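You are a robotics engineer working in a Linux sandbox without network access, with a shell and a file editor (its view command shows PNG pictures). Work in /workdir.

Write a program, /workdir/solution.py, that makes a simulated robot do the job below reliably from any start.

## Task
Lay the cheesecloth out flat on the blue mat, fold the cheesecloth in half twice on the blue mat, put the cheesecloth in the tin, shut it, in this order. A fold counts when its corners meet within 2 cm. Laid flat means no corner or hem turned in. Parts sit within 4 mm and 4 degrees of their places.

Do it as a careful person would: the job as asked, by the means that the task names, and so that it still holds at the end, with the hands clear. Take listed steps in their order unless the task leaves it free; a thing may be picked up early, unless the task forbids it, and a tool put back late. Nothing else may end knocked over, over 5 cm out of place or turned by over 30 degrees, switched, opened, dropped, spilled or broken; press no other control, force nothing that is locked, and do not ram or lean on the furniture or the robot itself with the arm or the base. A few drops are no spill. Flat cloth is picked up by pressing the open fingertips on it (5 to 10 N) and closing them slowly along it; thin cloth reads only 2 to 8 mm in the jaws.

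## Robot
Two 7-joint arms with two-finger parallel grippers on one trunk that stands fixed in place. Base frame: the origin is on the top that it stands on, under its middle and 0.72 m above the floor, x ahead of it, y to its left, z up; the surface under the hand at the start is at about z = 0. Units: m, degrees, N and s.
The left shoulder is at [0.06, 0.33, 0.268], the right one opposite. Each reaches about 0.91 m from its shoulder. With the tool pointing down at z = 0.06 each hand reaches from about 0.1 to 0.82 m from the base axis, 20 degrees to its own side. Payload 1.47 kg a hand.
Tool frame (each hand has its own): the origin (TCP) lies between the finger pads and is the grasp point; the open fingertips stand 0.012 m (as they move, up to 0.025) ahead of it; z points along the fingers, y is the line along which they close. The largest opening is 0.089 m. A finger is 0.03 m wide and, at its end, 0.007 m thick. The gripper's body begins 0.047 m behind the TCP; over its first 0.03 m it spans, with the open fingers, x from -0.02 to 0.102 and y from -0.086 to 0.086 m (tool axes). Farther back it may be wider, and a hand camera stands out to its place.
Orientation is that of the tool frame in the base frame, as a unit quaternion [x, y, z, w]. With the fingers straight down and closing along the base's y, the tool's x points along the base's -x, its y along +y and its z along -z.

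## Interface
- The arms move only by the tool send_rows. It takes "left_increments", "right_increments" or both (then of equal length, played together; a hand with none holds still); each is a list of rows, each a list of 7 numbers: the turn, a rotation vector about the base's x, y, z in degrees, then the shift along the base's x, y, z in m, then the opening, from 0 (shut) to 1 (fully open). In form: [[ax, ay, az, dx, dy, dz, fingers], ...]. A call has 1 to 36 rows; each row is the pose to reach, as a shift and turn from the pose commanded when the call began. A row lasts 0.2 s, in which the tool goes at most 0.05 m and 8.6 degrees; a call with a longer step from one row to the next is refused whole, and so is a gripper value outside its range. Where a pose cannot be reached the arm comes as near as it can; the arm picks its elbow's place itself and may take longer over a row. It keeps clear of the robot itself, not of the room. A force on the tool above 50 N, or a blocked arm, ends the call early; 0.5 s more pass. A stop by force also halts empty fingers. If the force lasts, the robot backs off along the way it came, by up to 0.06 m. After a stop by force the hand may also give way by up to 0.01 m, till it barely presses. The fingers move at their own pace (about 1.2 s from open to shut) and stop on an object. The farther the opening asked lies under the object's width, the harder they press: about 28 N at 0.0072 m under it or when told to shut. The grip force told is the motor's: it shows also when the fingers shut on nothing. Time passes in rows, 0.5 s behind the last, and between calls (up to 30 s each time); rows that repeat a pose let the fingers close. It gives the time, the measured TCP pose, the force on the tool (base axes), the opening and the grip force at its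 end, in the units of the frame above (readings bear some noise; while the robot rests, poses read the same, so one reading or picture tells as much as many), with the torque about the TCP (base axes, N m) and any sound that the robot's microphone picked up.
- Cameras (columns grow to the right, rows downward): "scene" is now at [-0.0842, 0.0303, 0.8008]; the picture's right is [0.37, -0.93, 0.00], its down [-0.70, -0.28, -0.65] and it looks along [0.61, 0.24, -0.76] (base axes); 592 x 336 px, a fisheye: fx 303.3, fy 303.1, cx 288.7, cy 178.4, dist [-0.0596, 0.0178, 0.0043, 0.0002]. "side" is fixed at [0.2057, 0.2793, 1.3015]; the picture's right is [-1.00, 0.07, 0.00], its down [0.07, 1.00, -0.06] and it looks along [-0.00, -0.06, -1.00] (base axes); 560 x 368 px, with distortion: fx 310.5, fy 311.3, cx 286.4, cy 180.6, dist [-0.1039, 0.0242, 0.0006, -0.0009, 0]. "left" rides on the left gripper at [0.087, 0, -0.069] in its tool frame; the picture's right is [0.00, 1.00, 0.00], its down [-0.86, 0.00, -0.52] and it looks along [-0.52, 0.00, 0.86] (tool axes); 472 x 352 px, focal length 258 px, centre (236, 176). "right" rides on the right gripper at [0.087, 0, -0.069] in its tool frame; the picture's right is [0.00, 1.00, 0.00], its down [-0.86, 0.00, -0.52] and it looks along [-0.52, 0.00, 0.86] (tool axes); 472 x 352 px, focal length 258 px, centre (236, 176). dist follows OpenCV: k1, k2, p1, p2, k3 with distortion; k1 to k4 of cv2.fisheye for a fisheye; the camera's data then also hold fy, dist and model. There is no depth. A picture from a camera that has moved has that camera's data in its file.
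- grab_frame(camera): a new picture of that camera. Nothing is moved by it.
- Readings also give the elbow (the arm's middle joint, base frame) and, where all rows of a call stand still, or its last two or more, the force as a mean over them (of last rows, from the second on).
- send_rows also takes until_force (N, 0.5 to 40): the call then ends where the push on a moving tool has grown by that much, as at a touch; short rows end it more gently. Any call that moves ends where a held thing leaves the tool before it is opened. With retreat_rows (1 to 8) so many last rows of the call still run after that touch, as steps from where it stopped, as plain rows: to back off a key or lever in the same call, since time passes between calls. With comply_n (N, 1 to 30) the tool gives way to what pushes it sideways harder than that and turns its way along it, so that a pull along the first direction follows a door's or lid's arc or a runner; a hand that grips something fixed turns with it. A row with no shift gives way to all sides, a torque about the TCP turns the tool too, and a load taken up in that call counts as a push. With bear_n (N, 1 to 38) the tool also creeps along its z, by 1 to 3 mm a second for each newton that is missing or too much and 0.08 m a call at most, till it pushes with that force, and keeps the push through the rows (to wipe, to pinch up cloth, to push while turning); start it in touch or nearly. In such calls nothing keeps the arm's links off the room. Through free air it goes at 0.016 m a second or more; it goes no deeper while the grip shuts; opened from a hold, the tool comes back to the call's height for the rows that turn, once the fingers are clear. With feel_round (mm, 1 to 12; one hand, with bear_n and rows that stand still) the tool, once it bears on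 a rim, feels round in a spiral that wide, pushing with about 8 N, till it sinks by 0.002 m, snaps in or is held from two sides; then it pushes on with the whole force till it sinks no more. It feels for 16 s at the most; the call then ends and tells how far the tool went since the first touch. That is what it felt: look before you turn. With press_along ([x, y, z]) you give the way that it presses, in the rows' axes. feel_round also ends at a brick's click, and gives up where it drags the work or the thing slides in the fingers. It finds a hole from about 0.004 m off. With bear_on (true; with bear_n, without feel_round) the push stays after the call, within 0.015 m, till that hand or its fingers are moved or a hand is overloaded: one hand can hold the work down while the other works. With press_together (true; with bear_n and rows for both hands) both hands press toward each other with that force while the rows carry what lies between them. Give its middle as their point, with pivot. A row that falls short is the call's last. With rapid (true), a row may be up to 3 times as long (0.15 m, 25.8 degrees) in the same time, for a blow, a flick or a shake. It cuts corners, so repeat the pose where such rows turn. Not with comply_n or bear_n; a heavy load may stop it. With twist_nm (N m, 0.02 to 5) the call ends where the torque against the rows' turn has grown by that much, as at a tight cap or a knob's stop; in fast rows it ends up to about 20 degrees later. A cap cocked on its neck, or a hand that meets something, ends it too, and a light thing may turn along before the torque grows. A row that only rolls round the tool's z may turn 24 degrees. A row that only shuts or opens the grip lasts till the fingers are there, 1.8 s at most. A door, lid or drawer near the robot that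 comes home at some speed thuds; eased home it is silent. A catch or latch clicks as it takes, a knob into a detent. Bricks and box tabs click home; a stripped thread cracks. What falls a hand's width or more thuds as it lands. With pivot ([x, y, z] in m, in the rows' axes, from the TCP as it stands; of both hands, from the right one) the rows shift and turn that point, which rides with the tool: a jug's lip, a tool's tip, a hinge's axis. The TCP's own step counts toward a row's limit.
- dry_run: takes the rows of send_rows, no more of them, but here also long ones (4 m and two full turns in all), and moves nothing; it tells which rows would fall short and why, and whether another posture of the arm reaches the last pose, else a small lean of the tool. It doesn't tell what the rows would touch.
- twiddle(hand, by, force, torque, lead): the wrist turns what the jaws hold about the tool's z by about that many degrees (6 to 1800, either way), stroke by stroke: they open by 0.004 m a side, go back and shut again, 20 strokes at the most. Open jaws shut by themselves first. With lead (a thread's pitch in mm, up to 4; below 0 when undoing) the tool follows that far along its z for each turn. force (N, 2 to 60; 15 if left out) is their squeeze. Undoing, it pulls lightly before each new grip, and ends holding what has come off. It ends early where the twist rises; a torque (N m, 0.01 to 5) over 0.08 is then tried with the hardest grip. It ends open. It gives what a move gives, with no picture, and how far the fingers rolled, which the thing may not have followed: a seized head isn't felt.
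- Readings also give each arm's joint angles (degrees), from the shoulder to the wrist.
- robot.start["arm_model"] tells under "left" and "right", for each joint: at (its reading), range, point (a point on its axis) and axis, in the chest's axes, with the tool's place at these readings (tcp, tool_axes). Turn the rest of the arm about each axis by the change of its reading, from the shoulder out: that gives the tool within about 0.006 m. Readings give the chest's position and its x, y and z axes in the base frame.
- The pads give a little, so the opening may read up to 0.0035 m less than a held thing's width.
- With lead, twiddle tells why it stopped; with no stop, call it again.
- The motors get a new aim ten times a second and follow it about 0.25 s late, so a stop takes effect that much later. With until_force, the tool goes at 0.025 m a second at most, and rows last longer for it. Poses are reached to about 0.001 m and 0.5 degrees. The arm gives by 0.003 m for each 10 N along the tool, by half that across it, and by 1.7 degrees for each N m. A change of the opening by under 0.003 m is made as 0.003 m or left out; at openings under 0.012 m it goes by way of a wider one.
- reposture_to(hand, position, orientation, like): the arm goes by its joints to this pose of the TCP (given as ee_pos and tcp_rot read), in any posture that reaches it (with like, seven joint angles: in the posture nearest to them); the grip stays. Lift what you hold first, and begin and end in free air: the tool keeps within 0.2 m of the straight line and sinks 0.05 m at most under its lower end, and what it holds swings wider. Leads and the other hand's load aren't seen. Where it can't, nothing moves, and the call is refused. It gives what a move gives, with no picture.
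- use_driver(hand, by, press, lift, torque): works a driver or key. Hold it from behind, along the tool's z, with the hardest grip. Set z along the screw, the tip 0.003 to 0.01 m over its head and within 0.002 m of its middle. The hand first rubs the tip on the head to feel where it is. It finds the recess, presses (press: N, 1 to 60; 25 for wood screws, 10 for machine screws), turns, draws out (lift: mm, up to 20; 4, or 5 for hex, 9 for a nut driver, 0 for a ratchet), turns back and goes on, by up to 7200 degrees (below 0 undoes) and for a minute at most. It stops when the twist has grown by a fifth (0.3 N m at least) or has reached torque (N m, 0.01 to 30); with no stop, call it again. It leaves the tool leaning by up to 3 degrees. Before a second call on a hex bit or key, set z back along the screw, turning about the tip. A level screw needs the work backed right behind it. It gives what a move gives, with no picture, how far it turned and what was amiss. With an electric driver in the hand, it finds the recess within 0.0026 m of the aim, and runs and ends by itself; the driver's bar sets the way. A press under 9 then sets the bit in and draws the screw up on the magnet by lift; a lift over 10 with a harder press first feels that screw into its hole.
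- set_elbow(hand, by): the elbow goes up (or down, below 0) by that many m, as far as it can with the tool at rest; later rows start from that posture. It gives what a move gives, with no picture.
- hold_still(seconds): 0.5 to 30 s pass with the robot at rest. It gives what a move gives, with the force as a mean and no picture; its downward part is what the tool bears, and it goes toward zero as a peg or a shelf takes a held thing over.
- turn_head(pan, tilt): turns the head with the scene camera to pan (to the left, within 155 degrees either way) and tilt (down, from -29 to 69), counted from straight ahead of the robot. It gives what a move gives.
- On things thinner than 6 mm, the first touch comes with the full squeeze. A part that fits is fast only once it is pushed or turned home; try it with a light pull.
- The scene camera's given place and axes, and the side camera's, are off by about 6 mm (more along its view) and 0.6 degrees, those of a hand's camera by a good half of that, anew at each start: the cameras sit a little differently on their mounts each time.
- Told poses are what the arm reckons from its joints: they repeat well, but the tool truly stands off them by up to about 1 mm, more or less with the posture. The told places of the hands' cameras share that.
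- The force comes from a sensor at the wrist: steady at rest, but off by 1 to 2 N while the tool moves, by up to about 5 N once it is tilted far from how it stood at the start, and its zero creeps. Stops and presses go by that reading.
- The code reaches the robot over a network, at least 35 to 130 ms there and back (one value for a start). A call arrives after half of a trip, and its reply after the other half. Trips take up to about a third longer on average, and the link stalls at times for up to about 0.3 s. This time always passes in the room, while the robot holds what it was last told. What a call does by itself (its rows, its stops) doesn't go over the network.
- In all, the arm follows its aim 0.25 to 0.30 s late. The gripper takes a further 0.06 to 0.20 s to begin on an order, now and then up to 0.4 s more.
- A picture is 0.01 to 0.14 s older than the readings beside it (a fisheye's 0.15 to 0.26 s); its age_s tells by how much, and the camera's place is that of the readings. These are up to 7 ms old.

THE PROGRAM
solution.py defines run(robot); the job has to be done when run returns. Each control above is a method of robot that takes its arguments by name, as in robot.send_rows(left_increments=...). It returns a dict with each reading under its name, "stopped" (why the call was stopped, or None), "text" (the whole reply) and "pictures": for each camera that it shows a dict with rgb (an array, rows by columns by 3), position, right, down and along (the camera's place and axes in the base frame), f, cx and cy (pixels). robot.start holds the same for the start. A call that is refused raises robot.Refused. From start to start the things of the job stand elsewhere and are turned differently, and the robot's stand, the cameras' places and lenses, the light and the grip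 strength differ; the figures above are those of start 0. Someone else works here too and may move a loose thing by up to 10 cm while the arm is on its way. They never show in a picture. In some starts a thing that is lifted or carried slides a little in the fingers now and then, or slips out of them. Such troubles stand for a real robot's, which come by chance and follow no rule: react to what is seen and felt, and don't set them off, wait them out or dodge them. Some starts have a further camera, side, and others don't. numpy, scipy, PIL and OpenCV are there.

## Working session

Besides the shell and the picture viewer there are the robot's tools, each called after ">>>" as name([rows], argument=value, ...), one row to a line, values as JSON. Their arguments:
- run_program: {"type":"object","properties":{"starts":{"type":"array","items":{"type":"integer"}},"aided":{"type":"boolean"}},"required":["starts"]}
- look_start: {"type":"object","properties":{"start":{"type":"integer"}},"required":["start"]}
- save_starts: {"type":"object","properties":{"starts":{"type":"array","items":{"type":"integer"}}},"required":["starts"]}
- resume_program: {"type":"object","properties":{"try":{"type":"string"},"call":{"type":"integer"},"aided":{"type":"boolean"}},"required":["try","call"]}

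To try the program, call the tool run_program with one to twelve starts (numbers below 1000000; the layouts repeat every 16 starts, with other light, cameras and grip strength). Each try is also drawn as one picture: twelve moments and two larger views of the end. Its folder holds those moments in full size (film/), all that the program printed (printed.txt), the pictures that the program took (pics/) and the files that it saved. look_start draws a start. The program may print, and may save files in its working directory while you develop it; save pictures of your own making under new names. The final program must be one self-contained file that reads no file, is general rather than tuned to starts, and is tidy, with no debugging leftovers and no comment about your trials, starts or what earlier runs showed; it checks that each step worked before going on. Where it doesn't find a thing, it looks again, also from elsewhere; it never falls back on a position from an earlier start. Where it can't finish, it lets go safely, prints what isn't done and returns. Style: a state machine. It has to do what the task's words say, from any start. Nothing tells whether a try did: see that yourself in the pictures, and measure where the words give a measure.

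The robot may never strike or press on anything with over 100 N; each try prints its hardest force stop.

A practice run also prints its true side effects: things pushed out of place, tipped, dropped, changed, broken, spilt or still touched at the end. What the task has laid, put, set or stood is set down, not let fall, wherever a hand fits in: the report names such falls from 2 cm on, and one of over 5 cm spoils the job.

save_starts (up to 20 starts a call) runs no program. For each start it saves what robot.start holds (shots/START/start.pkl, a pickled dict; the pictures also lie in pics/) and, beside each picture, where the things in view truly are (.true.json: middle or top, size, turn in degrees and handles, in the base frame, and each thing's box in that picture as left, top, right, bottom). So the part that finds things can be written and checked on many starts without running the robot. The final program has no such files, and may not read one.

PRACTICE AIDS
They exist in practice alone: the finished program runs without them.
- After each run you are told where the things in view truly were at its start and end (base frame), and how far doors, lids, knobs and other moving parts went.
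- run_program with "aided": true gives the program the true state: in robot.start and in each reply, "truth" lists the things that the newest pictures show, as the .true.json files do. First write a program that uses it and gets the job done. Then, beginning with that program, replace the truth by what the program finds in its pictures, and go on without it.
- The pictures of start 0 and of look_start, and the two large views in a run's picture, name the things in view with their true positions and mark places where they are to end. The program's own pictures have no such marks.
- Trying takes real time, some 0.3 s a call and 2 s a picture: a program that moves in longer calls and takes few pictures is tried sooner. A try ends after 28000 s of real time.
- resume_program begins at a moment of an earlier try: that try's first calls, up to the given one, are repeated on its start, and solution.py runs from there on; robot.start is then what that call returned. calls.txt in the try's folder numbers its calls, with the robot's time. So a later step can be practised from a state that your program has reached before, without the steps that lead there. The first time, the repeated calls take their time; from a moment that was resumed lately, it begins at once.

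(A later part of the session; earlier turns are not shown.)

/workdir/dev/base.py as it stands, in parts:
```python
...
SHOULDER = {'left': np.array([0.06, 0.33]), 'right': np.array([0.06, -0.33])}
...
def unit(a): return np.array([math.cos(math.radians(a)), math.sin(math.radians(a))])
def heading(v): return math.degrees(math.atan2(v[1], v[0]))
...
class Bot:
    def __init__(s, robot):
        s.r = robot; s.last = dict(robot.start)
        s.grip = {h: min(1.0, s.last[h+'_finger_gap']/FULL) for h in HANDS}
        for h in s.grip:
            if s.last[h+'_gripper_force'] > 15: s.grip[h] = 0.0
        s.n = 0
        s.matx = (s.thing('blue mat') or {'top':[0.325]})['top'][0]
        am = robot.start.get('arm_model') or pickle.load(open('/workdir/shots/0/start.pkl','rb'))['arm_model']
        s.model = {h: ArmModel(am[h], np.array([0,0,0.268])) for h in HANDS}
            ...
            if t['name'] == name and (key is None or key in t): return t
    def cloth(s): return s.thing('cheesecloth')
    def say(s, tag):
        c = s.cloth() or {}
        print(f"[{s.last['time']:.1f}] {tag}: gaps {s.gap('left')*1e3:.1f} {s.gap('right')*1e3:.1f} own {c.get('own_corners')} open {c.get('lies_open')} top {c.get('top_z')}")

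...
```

View /workdir/pics/a.png

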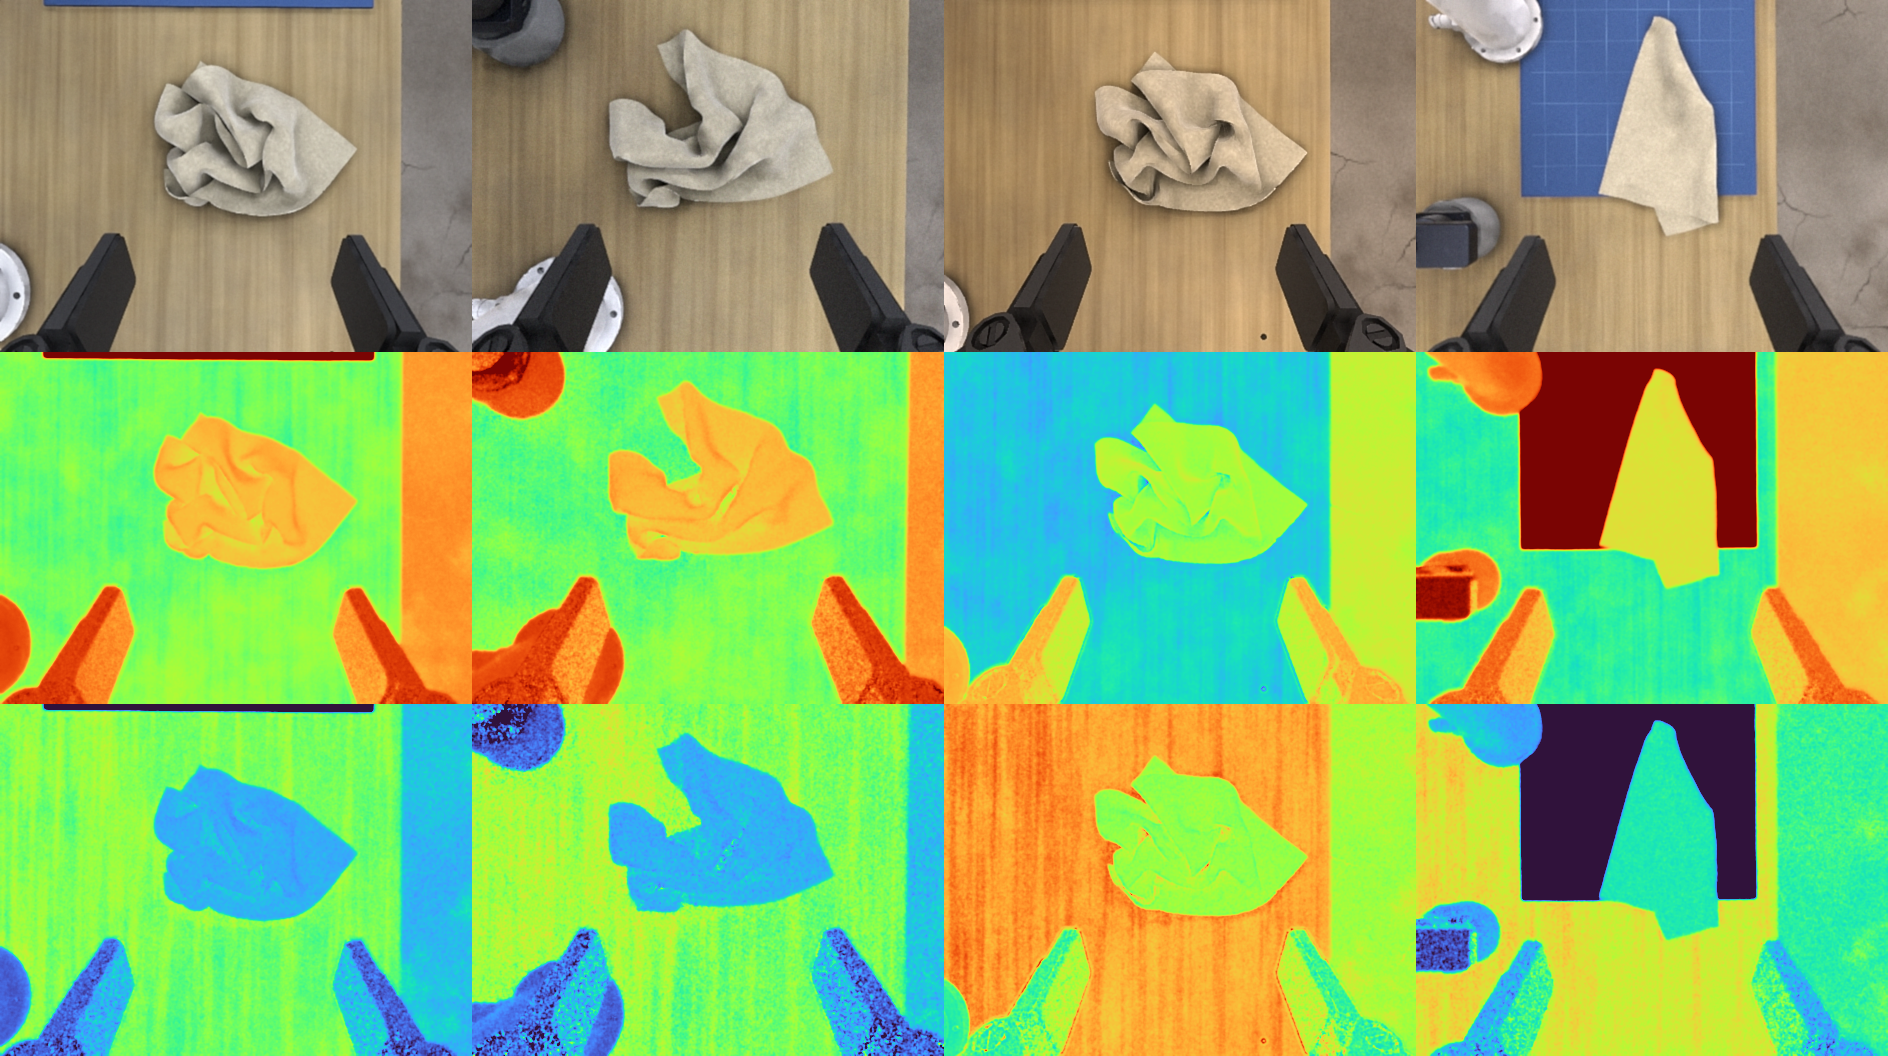

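```bash
cd /workdir; cat > dev/vis.py <<'E'

from scipy import ndimage

def project(cam, pts):
    d = np.asarray(pts, float) - cam['position']
    x, y, z = d @ cam['right'], d @ cam['down'], np.maximum(d @ cam['along'], 1e-6)
    a, b = x / z, y / z
    if cam.get('model') == 'fisheye':
        r = np.hypot(a, b) + 1e-12; t = np.arctan(r); k = cam['dist']
        g = t * (1 + k[0] * t**2 + k[1] * t**4 + k[2] * t**6 + k[3] * t**8) / r
        a, b = a * g, b * g
    return np.stack([cam['cx'] - 0.5 + cam['f'] * a, cam['cy'] - 0.5 + cam.get('fy', cam['f']) * b], -1)

def blueness(rgb):
    logs = np.log(cv2.GaussianBlur(rgb.astype(np.float32), (0, 0), 0.7) + 4)
    return logs[..., 2] - 0.5 * (logs[..., 0] + logs[..., 1])

def disc(r): return cv2.getStructuringElement(cv2.MORPH_ELLIPSE, (2 * r + 1, 2 * r + 1))

class TopView:
    """A picture redrawn as seen from straight above, on the level z: rows run along x, columns along y."""
    STEP = 0.001
    def __init__(s, cam, z, xr=(-0.05, 0.62), yr=(-0.45, 0.56), hand=True):
        s.cam, s.z, s.origin = cam, z, np.array([xr[0], yr[0]])
        s.x, s.y = np.meshgrid(np.arange(*xr, s.STEP), np.arange(*yr, s.STEP), indexing='ij')
        s.map = project(cam, np.stack([s.x, s.y, np.full_like(s.x, z)], -1)).astype(np.float32)
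        rgb = cam['rgb']; grey = cv2.GaussianBlur(rgb.astype(np.float32).mean(2), (0, 0), 0.7); blue = blueness(rgb)
        free = np.zeros(grey.shape, np.uint8); free[2:-2, 2:-2] = 1
        if hand:
            dark = (rgb.max(2) < 0.42 * np.percentile(rgb.max(2), 75)).astype(np.uint8); dark[:205] = 0
            lab, _ = ndimage.label(cv2.morphologyEx(dark, cv2.MORPH_OPEN, disc(2)))
            free[cv2.dilate(np.isin(lab, np.setdiff1d(lab[-12:], [0])).astype(np.uint8), disc(4)) > 0] = 0
        ring = np.array([unit(a) for a in range(0, 360, 20)])
        for xy, parts in ((SHOULDER['left'], FOOT), (SHOULDER['right'], FOOT), (np.array([-0.01, 0]), ((0.075, 0, 0.12),))):
            for r, z0, z1 in parts:
                pts = np.array([[*(xy + r * d), h] for d in ring for h in (z0, z1)])
                pts = pts[(pts - cam['position']) @ cam['along'] > 0.02]
                if len(pts) > 2: cv2.fillConvexPoly(free, cv2.convexHull(np.round(project(cam, pts)).astype(np.int32)), 0)
        s.rgb, s.grey, s.blue = s.warp(rgb), s.warp(grey), s.warp(blue)
        s.seen = s.warp(free.astype(np.float32)) > 0.99
        vals = s.blue[s.seen]; low = np.percentile(vals, 3)
        s.wood = np.median(vals[vals < low + 0.11]); s.blue = s.blue - s.wood
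    def warp(s, img): return cv2.remap(img, s.map[..., 0], s.map[..., 1], cv2.INTER_LINEAR)
    def xy(s, cr): return s.origin + np.asarray(cr, float)[..., ::-1] * s.STEP
    def px(s, xy): return ((np.asarray(xy) - s.origin) / s.STEP)[..., ::-1]
    def cloth(s, edge_x, max_y):
        b = s.blue; ok = s.seen & (s.x < edge_x) & (s.y < max_y)
        core = cv2.morphologyEx(((b > 0.11) & (b < 0.30) & ok).astype(np.uint8), cv2.MORPH_OPEN, disc(4))
        lab, n = ndimage.label(core)
        if not n: return None
        sizes = np.bincount(lab.ravel())[1:]
        core = (lab == 1 + sizes.argmax()).astype(np.uint8)
        loose = cv2.morphologyEx(((b > 0.10) & (b < 0.5) & ok).astype(np.uint8), cv2.MORPH_OPEN, disc(2))
        lab, n = ndimage.label(loose & cv2.dilate(core, disc(12)))
        return ndimage.binary_fill_holes(lab == np.bincount(lab[core > 0]).argmax())

FOOT = ((0.064, 0, 0.012), (0.05, 0, 0.2))

def outline(view, mask):
    """The mask's edge as points 1 mm apart, anticlockwise from above."""
    c = max(cv2.findContours(mask.astype(np.uint8), cv2.RETR_EXTERNAL, cv2.CHAIN_APPROX_NONE)[0], key=len)[:, 0]
    p = ndimage.gaussian_filter1d(view.xy(c), 1.2, axis=0, mode='wrap')
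    if np.sum(p[:, 0] * np.roll(p[:, 1], -1) - p[:, 1] * np.roll(p[:, 0], -1)) < 0: p = p[::-1]
    p = np.vstack([p, p[:1]]); t = np.r_[0, np.cumsum(np.linalg.norm(np.diff(p, axis=0), axis=1))]
    u = np.arange(0, t[-1], 0.001)
    return np.stack([np.interp(u, t, p[:, 0]), np.interp(u, t, p[:, 1])], 1)

def cross(a, b): return a[..., 0] * b[..., 1] - a[..., 1] * b[..., 0]

def fit_line(pts):
    m = pts.mean(0); d = np.linalg.svd(pts - m, full_matrices=False)[2][0]
    if d @ (pts[-1] - pts[0]) < 0: d = -d
    return m, d

def meet(l1, l2):
    return l1[0] + l1[1] * cross(l2[0] - l1[0], l2[1]) / cross(l1[1], l2[1])

class Corner:
    """tip; e1, e2: the hems' directions from the tip (e2 lies anticlockwise of e1); run1, run2: how far they stay straight"""
    def __repr__(s): return f'C({s.tip.round(3).tolist()} ang {s.angle:.0f} out {heading(s.out):.0f} run {s.run1*1e3:.0f},{s.run2*1e3:.0f} blunt {s.blunt*1e3:.1f} sc {s.score:.2f})'

def find_corners(view, edge):
    n = len(edge); a, b = edge - np.roll(edge, 9, 0), np.roll(edge, -9, 0) - edge
    bend = np.degrees(np.arctan2(cross(a, b), (a * b).sum(1)))
    hidden = ndimage.distance_transform_edt(view.seen) * view.STEP
    found = []
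    for i in np.flatnonzero((bend > 38) & (bend == ndimage.maximum_filter1d(bend, 19, mode='wrap'))):
        c = Corner(); lines = []; runs = []
        for sign in (1, -1):
            side = edge[(i + sign * np.arange(4, min(420, n // 2))) % n]; k = 10
            while k < len(side):
                m, d = fit_line(side[:k + 2])
                if np.abs(cross(side[:k + 2] - m, d)).max() > 0.0012 + 0.00002 * k: break
                k += 2
            runs.append((k + 4) * 0.001); lines.append(fit_line(side[:min(k, 36)]))
        c.e1, c.e2 = lines[0][1], lines[1][1]; c.run1, c.run2 = runs
        c.angle = math.degrees(math.atan2(cross(c.e1, c.e2), c.e1 @ c.e2))
        if not 25 < c.angle < 140: continue
        c.tip = meet(*lines); c.blunt = np.linalg.norm(edge - c.tip, axis=1).min()
        c.out = -(c.e1 + c.e2) / np.linalg.norm(c.e1 + c.e2)
        col, row = np.round(view.px(edge[i])).astype(int)
        c.clear = hidden[row, col] > 0.006
        c.score = math.exp(-((c.angle - 88) / 18) ** 2) * min(1, min(runs) / 0.035) * math.exp(-(max(0, c.blunt - 0.002) / 0.002) ** 2) * (1 if c.clear else 0.1)
        found.append(c)
    return sorted(found, key=lambda c: -c.score)
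E
cat > dev/draw.py <<'E'
def draw(view, edge, corners, truth=None, half=0.26, centre=None):
    im=np.ascontiguousarray(view.rgb[...,::-1]).copy(); im[~view.seen]//=3
    P=lambda p: tuple(np.round(view.px(p)).astype(int))
    for p in edge[::4]: im[P(p)[::-1]]=(0,0,255)
    for c in corners:
        col=(0,255,0) if c.score>0.5 else (0,200,255) if c.score>0.2 else (255,0,255)
        cv2.line(im,P(c.tip),P(c.tip+c.e1*min(c.run1,0.05)),col,1); cv2.line(im,P(c.tip),P(c.tip+c.e2*min(c.run2,0.05)),col,1)
    for k,t in enumerate(truth or []): cv2.circle(im,P(t[:2]),4,(255,0,0),1)
    cen=edge.mean(0) if centre is None else centre; n=int(half*2000)
    M=np.array([[-1,0,n/2+view.px(cen)[0]],[0,-1,n/2+view.px(cen)[1]]],float)
    im=cv2.warpAffine(im,M,(n,n))
    for c in corners:
        q=M@np.r_[view.px(c.tip+c.out*0.012),1]
        cv2.putText(im,f'{c.score:.2f}/{c.angle:.0f}',(int(q[0])-25,int(q[1])+4),0,0.4,(255,255,255),1)
    return im
def tile(ims,out,cols=4):
    ims=ims+[np.zeros_like(ims[0])]*(-len(ims)%cols)
    cv2.imwrite(out,np.vstack([np.hstack(ims[i:i+cols]) for i in range(0,len(ims),cols)]))
E
cat > dev/t2.py <<'E'
import sys,glob
for f in ('base','kin','vis','draw'): exec(open(f'/workdir/dev/{f}.py').read())
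ims=[]
for f in sys.argv[2:]:
    p,r=pickle.load(open(f,'rb')); T={t['name']:t for t in r['truth']}
    st=int(f.split('start')[1].split('/')[0].split('_')[0])%16
    import json; mat=[t for t in json.load(open(f'/workdir/shots/{st}/pics/000_scene.true.json'))['things'] if t['name']=='blue mat'][0]['top']
    t=time.time(); v=TopView(p,0.003); m=v.cloth(mat[0]+0.215,mat[1]+0.225); e=outline(v,m); cs=find_corners(v,e)
    im=draw(v,e,cs,T['cheesecloth']['own_corners'],float(sys.argv[1])); cv2.putText(im,f[5:].replace('start',''),(3,12),0,0.4,(0,0,255),1); ims.append(im)
print(time.time()-t)
tile(ims,'pics/a.png',int(2/float(sys.argv[1])/2.05))
E
python3 dev/t2.py 0.19 runs/003_start*/p001*.pkl runs/003_start[0-6]/p004*.pkl; cp pics/a.png pics/b.png;  python3 dev/t2.py 0.24 runs/005_start{19,35,51}/p*laid*.pkl runs/006*/p*laid*.pkl
```

```text
0.1675405502319336
0.18360090255737305
```

View /workdir/pics/b.png

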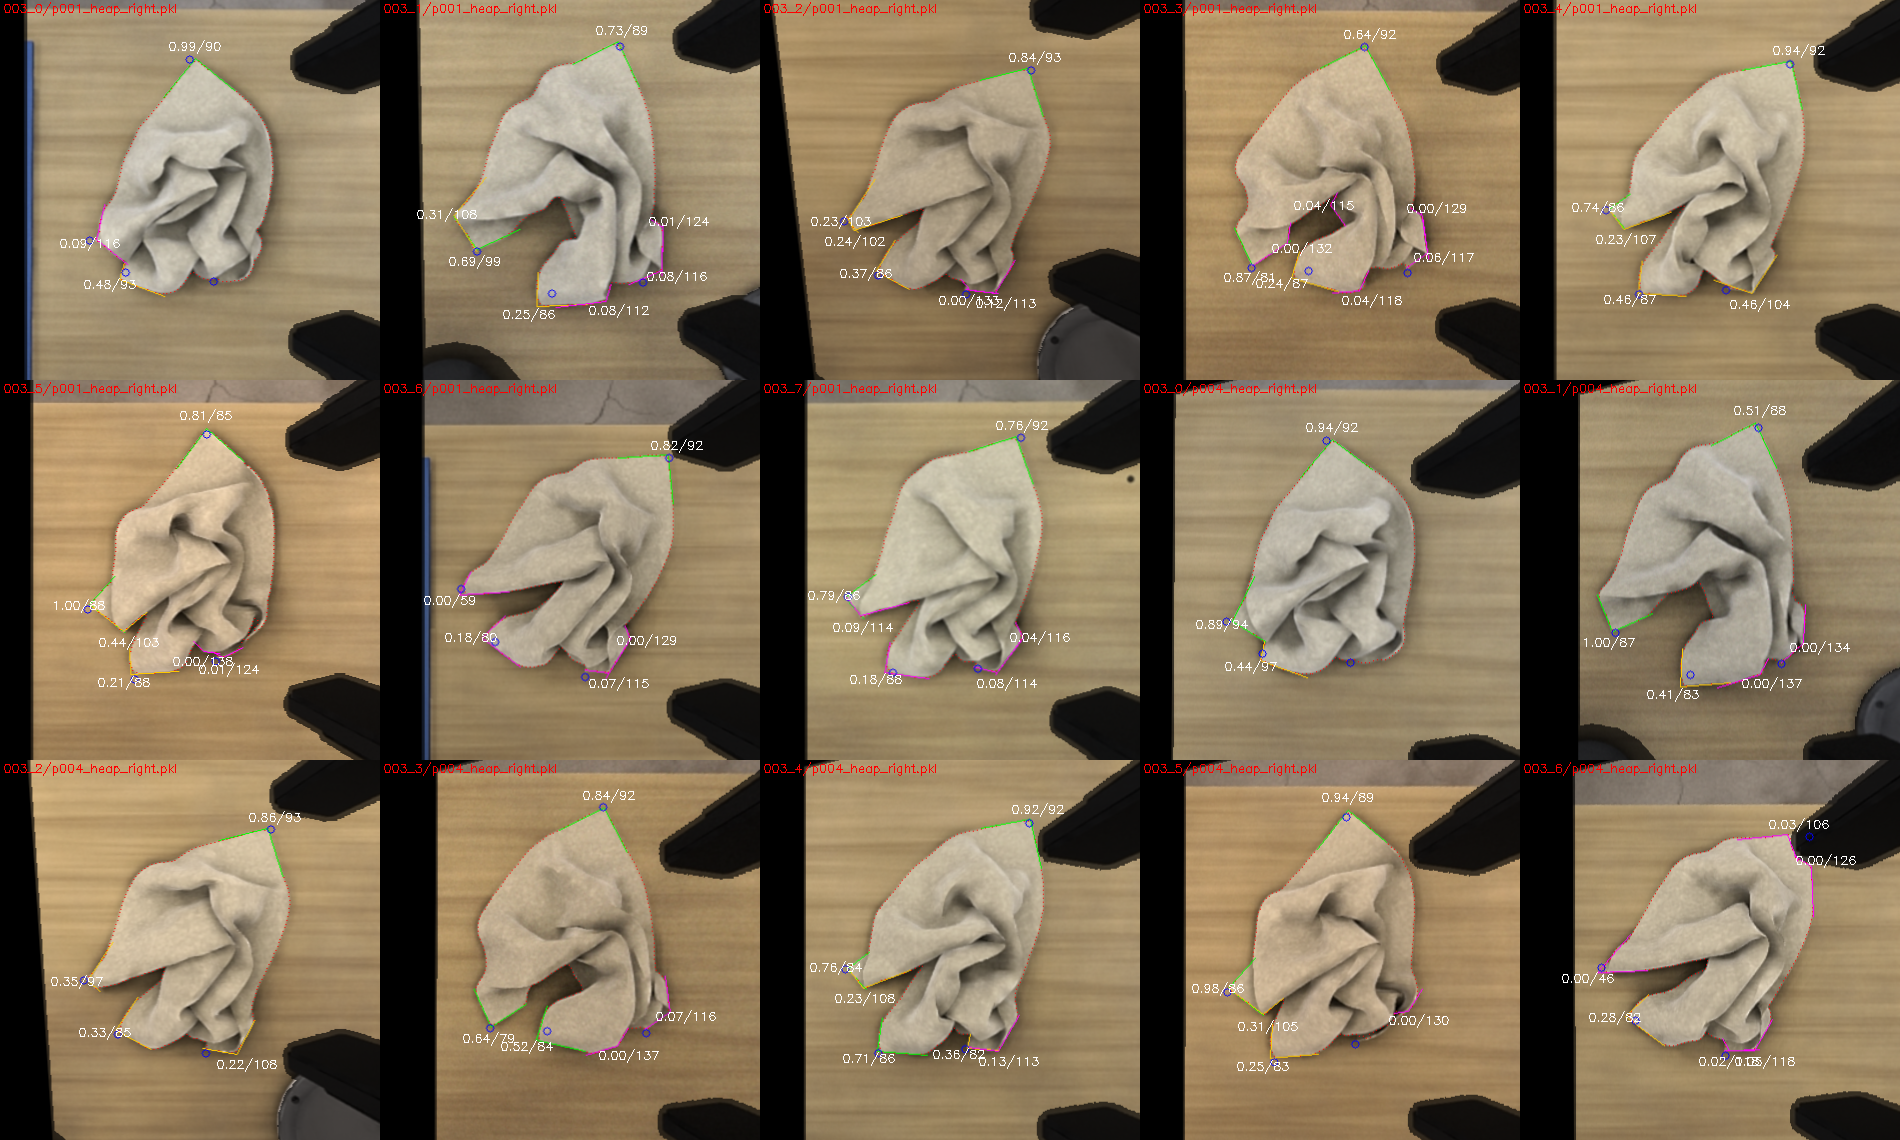

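View /workdir/pics/a.png

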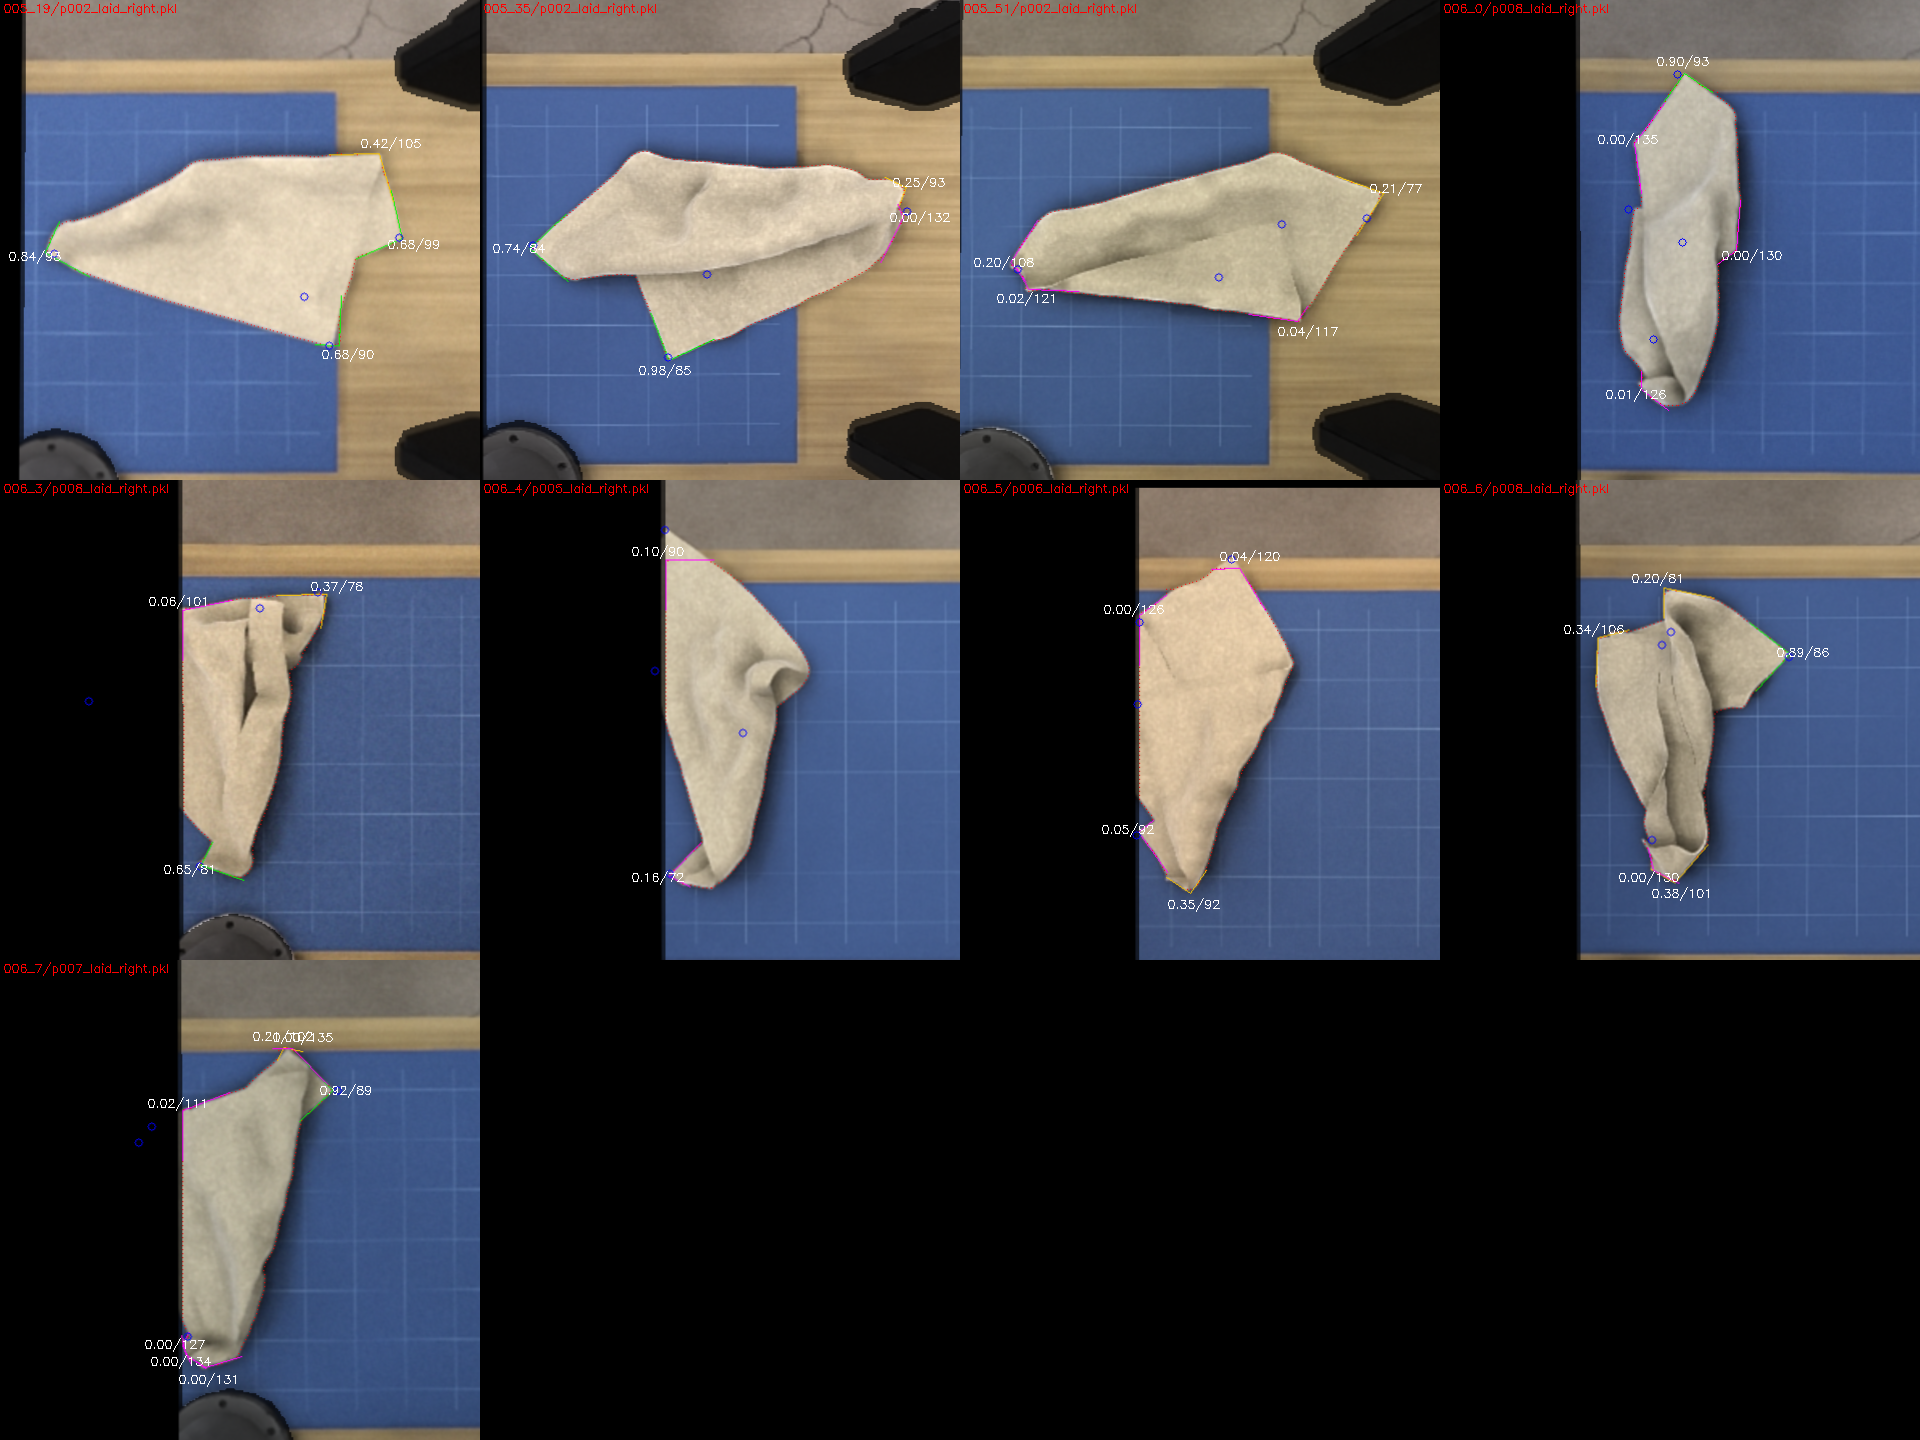

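```bash
cd /workdir; ls; ls dev runs; cat dev/base.py
```

```text
dev
pics
runs
shots
solution.py
start0
dev:
base.py
draw.py
e1.py
e2.py
e3.py
e4.py
e5.py
kin.py
mont.py
t1.py
t2.py
vis.py

runs:
002_start0
003_start0
003_start1
003_start2
003_start3
003_start4
003_start5
003_start6
003_start7
004_start1
005_start0
005_start16
005_start19
005_start3
005_start32
005_start35
005_start4
005_start48
005_start5
005_start51
005_start6
005_start7
006_start0
006_start3
006_start4
006_start5
006_start6
006_start7
import math, time, pickle
import numpy as np
import cv2
from scipy.spatial.transform import Rotation as Rot

HANDS = ('left', 'right')
SHOULDER = {'left': np.array([0.06, 0.33]), 'right': np.array([0.06, -0.33])}
FLIP = Rot.from_quat([0, 1, 0, 0])
FULL = 0.0887

def unit(a): return np.array([math.cos(math.radians(a)), math.sin(math.radians(a))])
def heading(v): return math.degrees(math.atan2(v[1], v[0]))
def wrap(a): return (a + 180) % 360 - 180
def azimuth(h, p): return heading(np.asarray(p)[:2] - SHOULDER[h])

class Pose:
    """pos, yaw (camera stands toward yaw+180), lean: horizontal vector, where the tips point, length in degrees"""
    def __init__(s, pos, yaw, lean=(0, 0)):
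        s.pos = np.array(pos, float); s.yaw = float(yaw); s.lean = np.array(lean, float)
    @property
    def rot(s):
        return Rot.from_rotvec([s.lean[1], -s.lean[0], 0], degrees=True) * Rot.from_euler('z', s.yaw, degrees=True) * FLIP
    def moved(s, d): return Pose(s.pos + d, s.yaw, s.lean)
    def at(s, p): return Pose(p, s.yaw, s.lean)
    def __repr__(s): return f'Pose({s.pos.round(4).tolist()},{s.yaw:.1f},{s.lean.round(1).tolist()})'

def legal_yaw(h, p, yaw):
    az = azimuth(h, p)
    return az - 180 + wrap(yaw - az + 180)

def tip_pose(tip, yaw, lean=(0,0), ahead=0.025):
    P = Pose(tip, yaw, lean)
    return P.moved(-P.rot.apply([0,0,ahead]))

def cam_pose(h, eye, yaw, tilt=31.1):
    P = Pose(eye, legal_yaw(h, eye, yaw), -unit(yaw) * tilt)
    return P.moved(-P.rot.apply([0.087, 0, -0.069]))

class Bot:
    def __init__(s, robot):
        s.r = robot; s.last = dict(robot.start)
        s.grip = {h: min(1.0, s.last[h+'_finger_gap']/FULL) for h in HANDS}
        for h in s.grip:
            if s.last[h+'_gripper_force'] > 15: s.grip[h] = 0.0
        s.n = 0
        s.matx = (s.thing('blue mat') or {'top':[0.325]})['top'][0]
        am = robot.start.get('arm_model') or pickle.load(open('/workdir/shots/0/start.pkl','rb'))['arm_model']
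        s.model = {h: ArmModel(am[h], np.array([0,0,0.268])) for h in HANDS}
    def pos(s, h): return np.array(s.last[h+'_ee_pos'], float)
    def rot(s, h): return Rot.from_quat(s.last[h+'_tcp_rot'])
    def gap(s, h): return s.last[h+'_finger_gap']
    def force(s, h): return np.array(s.last[h+'_ft_force'])
    def pose(s, h):
        R = s.rot(h); z = R.apply([0, 0, 1]); r = math.hypot(z[0], z[1])
        lean = z[:2] / max(r, 1e-9) * math.degrees(math.atan2(r, -z[2]))
        x = (Rot.from_rotvec([lean[1], -lean[0], 0], degrees=True).inv() * R).apply([-1, 0, 0])
        j7 = s.last[h+'_joint angles'][6]
        guess = azimuth(h, s.pos(h)) - 180 + (j7 if h == 'left' else -j7)
        return Pose(s.pos(h), guess + wrap(heading(x) - guess), lean)
    def take(s, r):
        s.last = {**s.last, **r}
        if r.get('stopped'): print('  stopped:', r['stopped'][:200])
        extra = [l for l in r['text'].split('\n') if not l.startswith(('time','left_','right_','chest','head','right joints','left joints','stopped','taken'))]
        if extra: print('  note:', extra)
        return r
    def play(s, paths, grips=None, hold=0, **kw):
        """paths: hand -> list of Pose, equal lengths"""
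        n = len(next(iter(paths.values())))
        paths = {h: list(p) + [p[-1]] * hold for h, p in paths.items()}; n += hold
        gr = {}
        for h in paths:
            g = (grips or {}).get(h); g = s.grip[h] if g is None else g
            g = [g] * n if np.isscalar(g) else list(g) + [g[-1]] * (n - len(g))
            gr[h] = g; s.grip[h] = g[-1]
        done = 0
        while done < n:
            k = min(36, n - done); args = {}
            for h, path in paths.items():
                R0 = s.rot(h).inv()
                k = next((i for i in range(1, k) if (path[done + i].rot * R0).magnitude() > 2.9), k)
            for h, path in paths.items():
                p0, R0 = s.pos(h), s.rot(h).inv()
                args[h + '_increments'] = [[*map(float, (P.rot * R0).as_rotvec(degrees=True)), *map(float, P.pos - p0), float(g)] for P, g in zip(path[done:done+k], gr[h][done:done+k])]
            r = s.take(s.r.send_rows(**args, **kw)); done += k
            if r['stopped']: break
        return r
    def route(s, goals, speed=0.2, turn=38, swing=False, start=None):
        """goals: hand -> Pose or list of Pose"""
        goals = {h: g if isinstance(g, list) else [g] for h, g in goals.items()}
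        cur = dict(start or {h: s.pose(h) for h in goals}); paths = {h: [] for h in goals}
        def mix(h, A, B, t):
            p = A.pos + (B.pos - A.pos) * t
            if swing:
                ra, rb = (np.linalg.norm(P.pos[:2] - SHOULDER[h]) for P in (A, B)); aa, ab = azimuth(h, A.pos), azimuth(h, B.pos)
                p[:2] = SHOULDER[h] + (ra + (rb - ra) * t) * unit(aa + (ab - aa) * t)
            return Pose(p, A.yaw + (B.yaw - A.yaw) * t, A.lean + (B.lean - A.lean) * t)
        for i in range(max(map(len, goals.values()))):
            nxt = {h: g[min(i, len(g)-1)] for h, g in goals.items()}; n = 1
            for h in goals:
                pts = [mix(h, cur[h], nxt[h], t / 8) for t in range(9)]
                d = 8 * max(np.linalg.norm(a.pos - b.pos) for a, b in zip(pts, pts[1:]))
                w = 8 * max(math.degrees((a.rot * b.rot.inv()).magnitude()) for a, b in zip(pts, pts[1:]))
                n = max(n, math.ceil(d / (speed * 0.2)), math.ceil(w / (turn * 0.2)))
            for h in goals: paths[h] += [mix(h, cur[h], nxt[h], t / n) for t in range(1, n + 1)]
            cur = nxt
        return paths
    def move(s, speed=0.22, turn=38, swing=False, hold=0, grips=None, kw={}, **goals):
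        paths = s.route(goals, speed, turn, swing)
        pred = {h: s.model[h].follow(s.last[h+'_joint angles'], p) for h, p in paths.items()}
        for h, f in pred.items():
            ex = min(x[1][3][0] for x in f)
            if ex < s.matx-0.39: raise RuntimeError(f'elbow {h} {ex} {paths[h][-1]}')
        r = s.play(paths, grips, hold, **kw)
        with open('kin.log','a') as F:
            for h, f in pred.items(): print(h, paths[h][-1], f[-1][0].round(0).tolist(), s.last[h+'_joint angles'], f[-1][1][3].round(3).tolist(), s.last[h+'_elbow'], file=F)
        for h, p in paths.items():
            e = np.linalg.norm(p[-1].pos - s.pos(h)); a = math.degrees((p[-1].rot * s.rot(h).inv()).magnitude())
            if (e > 0.004 or a > 2) and not kw: print('  MISSED', h, p[-1], s.pose(h), s.last[h+'_joint angles'])
        return r
    def goto(s, h, P):
        like = s.model[h].canonical(s.last[h+'_joint angles'], s.route({h: P}, swing=True)[h])
        t = s.last['time']
        s.take(s.r.reposture_to(hand=h, position=P.pos.tolist(), orientation=P.rot.as_quat().tolist(), like=like.tolist()))
        with open('kin.log','a') as F: print('goto', h, P, like.round(0).tolist(), s.last[h+'_joint angles'], s.last[h+'_elbow'], round(s.last['time']-t,1), file=F)
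    def dry(s, **goals):
        paths = s.route(goals, 0.5, 100, True)
        args = {}
        for h, path in paths.items():
            p0, R0 = s.pos(h), s.rot(h).inv()
            args[h + '_increments'] = [[*map(float, (P.rot * R0).as_rotvec(degrees=True)), *map(float, P.pos - p0), float(s.grip[h])] for P in path]
        return s.r.dry_run(**args)
    def pic(s, cam, name=None):
        r = s.take(s.r.grab_frame(camera=cam)); p = r['pictures'][cam]
        s.n += 1
        pickle.dump((p, {k:v for k,v in s.last.items() if k!='pictures'}), open(f'p{s.n:03d}_{name or ""}_{cam}.pkl','wb'))
        return p
    def thing(s, name, key=None):
        for t in s.last.get('truth', []):
            if t['name'] == name and (key is None or key in t): return t
    def cloth(s): return s.thing('cheesecloth')
    def say(s, tag):
        c = s.cloth() or {}
        print(f"[{s.last['time']:.1f}] {tag}: gaps {s.gap('left')*1e3:.1f} {s.gap('right')*1e3:.1f} own {c.get('own_corners')} open {c.get('lies_open')} top {c.get('top_z')}")

    def pinch(s, opening=0.45, force=7, rows=8, **tips):
        """tips: hand -> (xy, z of surface, yaw, lean)"""
        P = {}
        for h, (xy, z, yaw, lean) in tips.items():
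            P[h] = tip_pose([xy[0], xy[1], z + 0.015*math.sin(math.radians(np.linalg.norm(lean))) + 0.002], legal_yaw(h, xy, yaw), lean)
        for h, p in P.items():
            if np.linalg.norm(p.pos - s.pos(h)) > 0.12 or abs(p.yaw - s.pose(h).yaw) > 30: s.goto(h, p.moved([0,0,0.10]))
        s.move(speed=0.12, grips={h: opening for h in P}, **{h: [p.moved([0,0,0.04]), p] for h, p in P.items()})
        return s.close(list(P), opening, force, rows)
    def close(s, hands, opening, force=7, rows=8):
        t=s.last['time']
        g = [opening]*2 + [float(x) for x in np.linspace(opening, 0, rows+1)[1:]] + [0.0]
        r = s.take(s.r.send_rows(bear_n=force, **{h+'_increments': [[0]*6+[x] for x in g] for h in hands}))
        for h in hands: s.grip[h] = 0.0
        print('  pinch', {h: (s.gap(h), s.pos(h).tolist(), s.force(h).tolist()) for h in hands}, round(s.last['time']-t,1))
        return all(s.gap(h) > 0.0006 for h in hands)
    def release(s, hands, opening=0.4, up=0.08):
        s.play({h: [s.pose(h)] for h in hands}, {h: opening for h in hands}, hold=1)
        s.move(**{h: s.pose(h).moved([0,0,up]) for h in hands})

def start_no():
    import os
    return int(os.getcwd().split('start')[-1].split('_')[0])
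```

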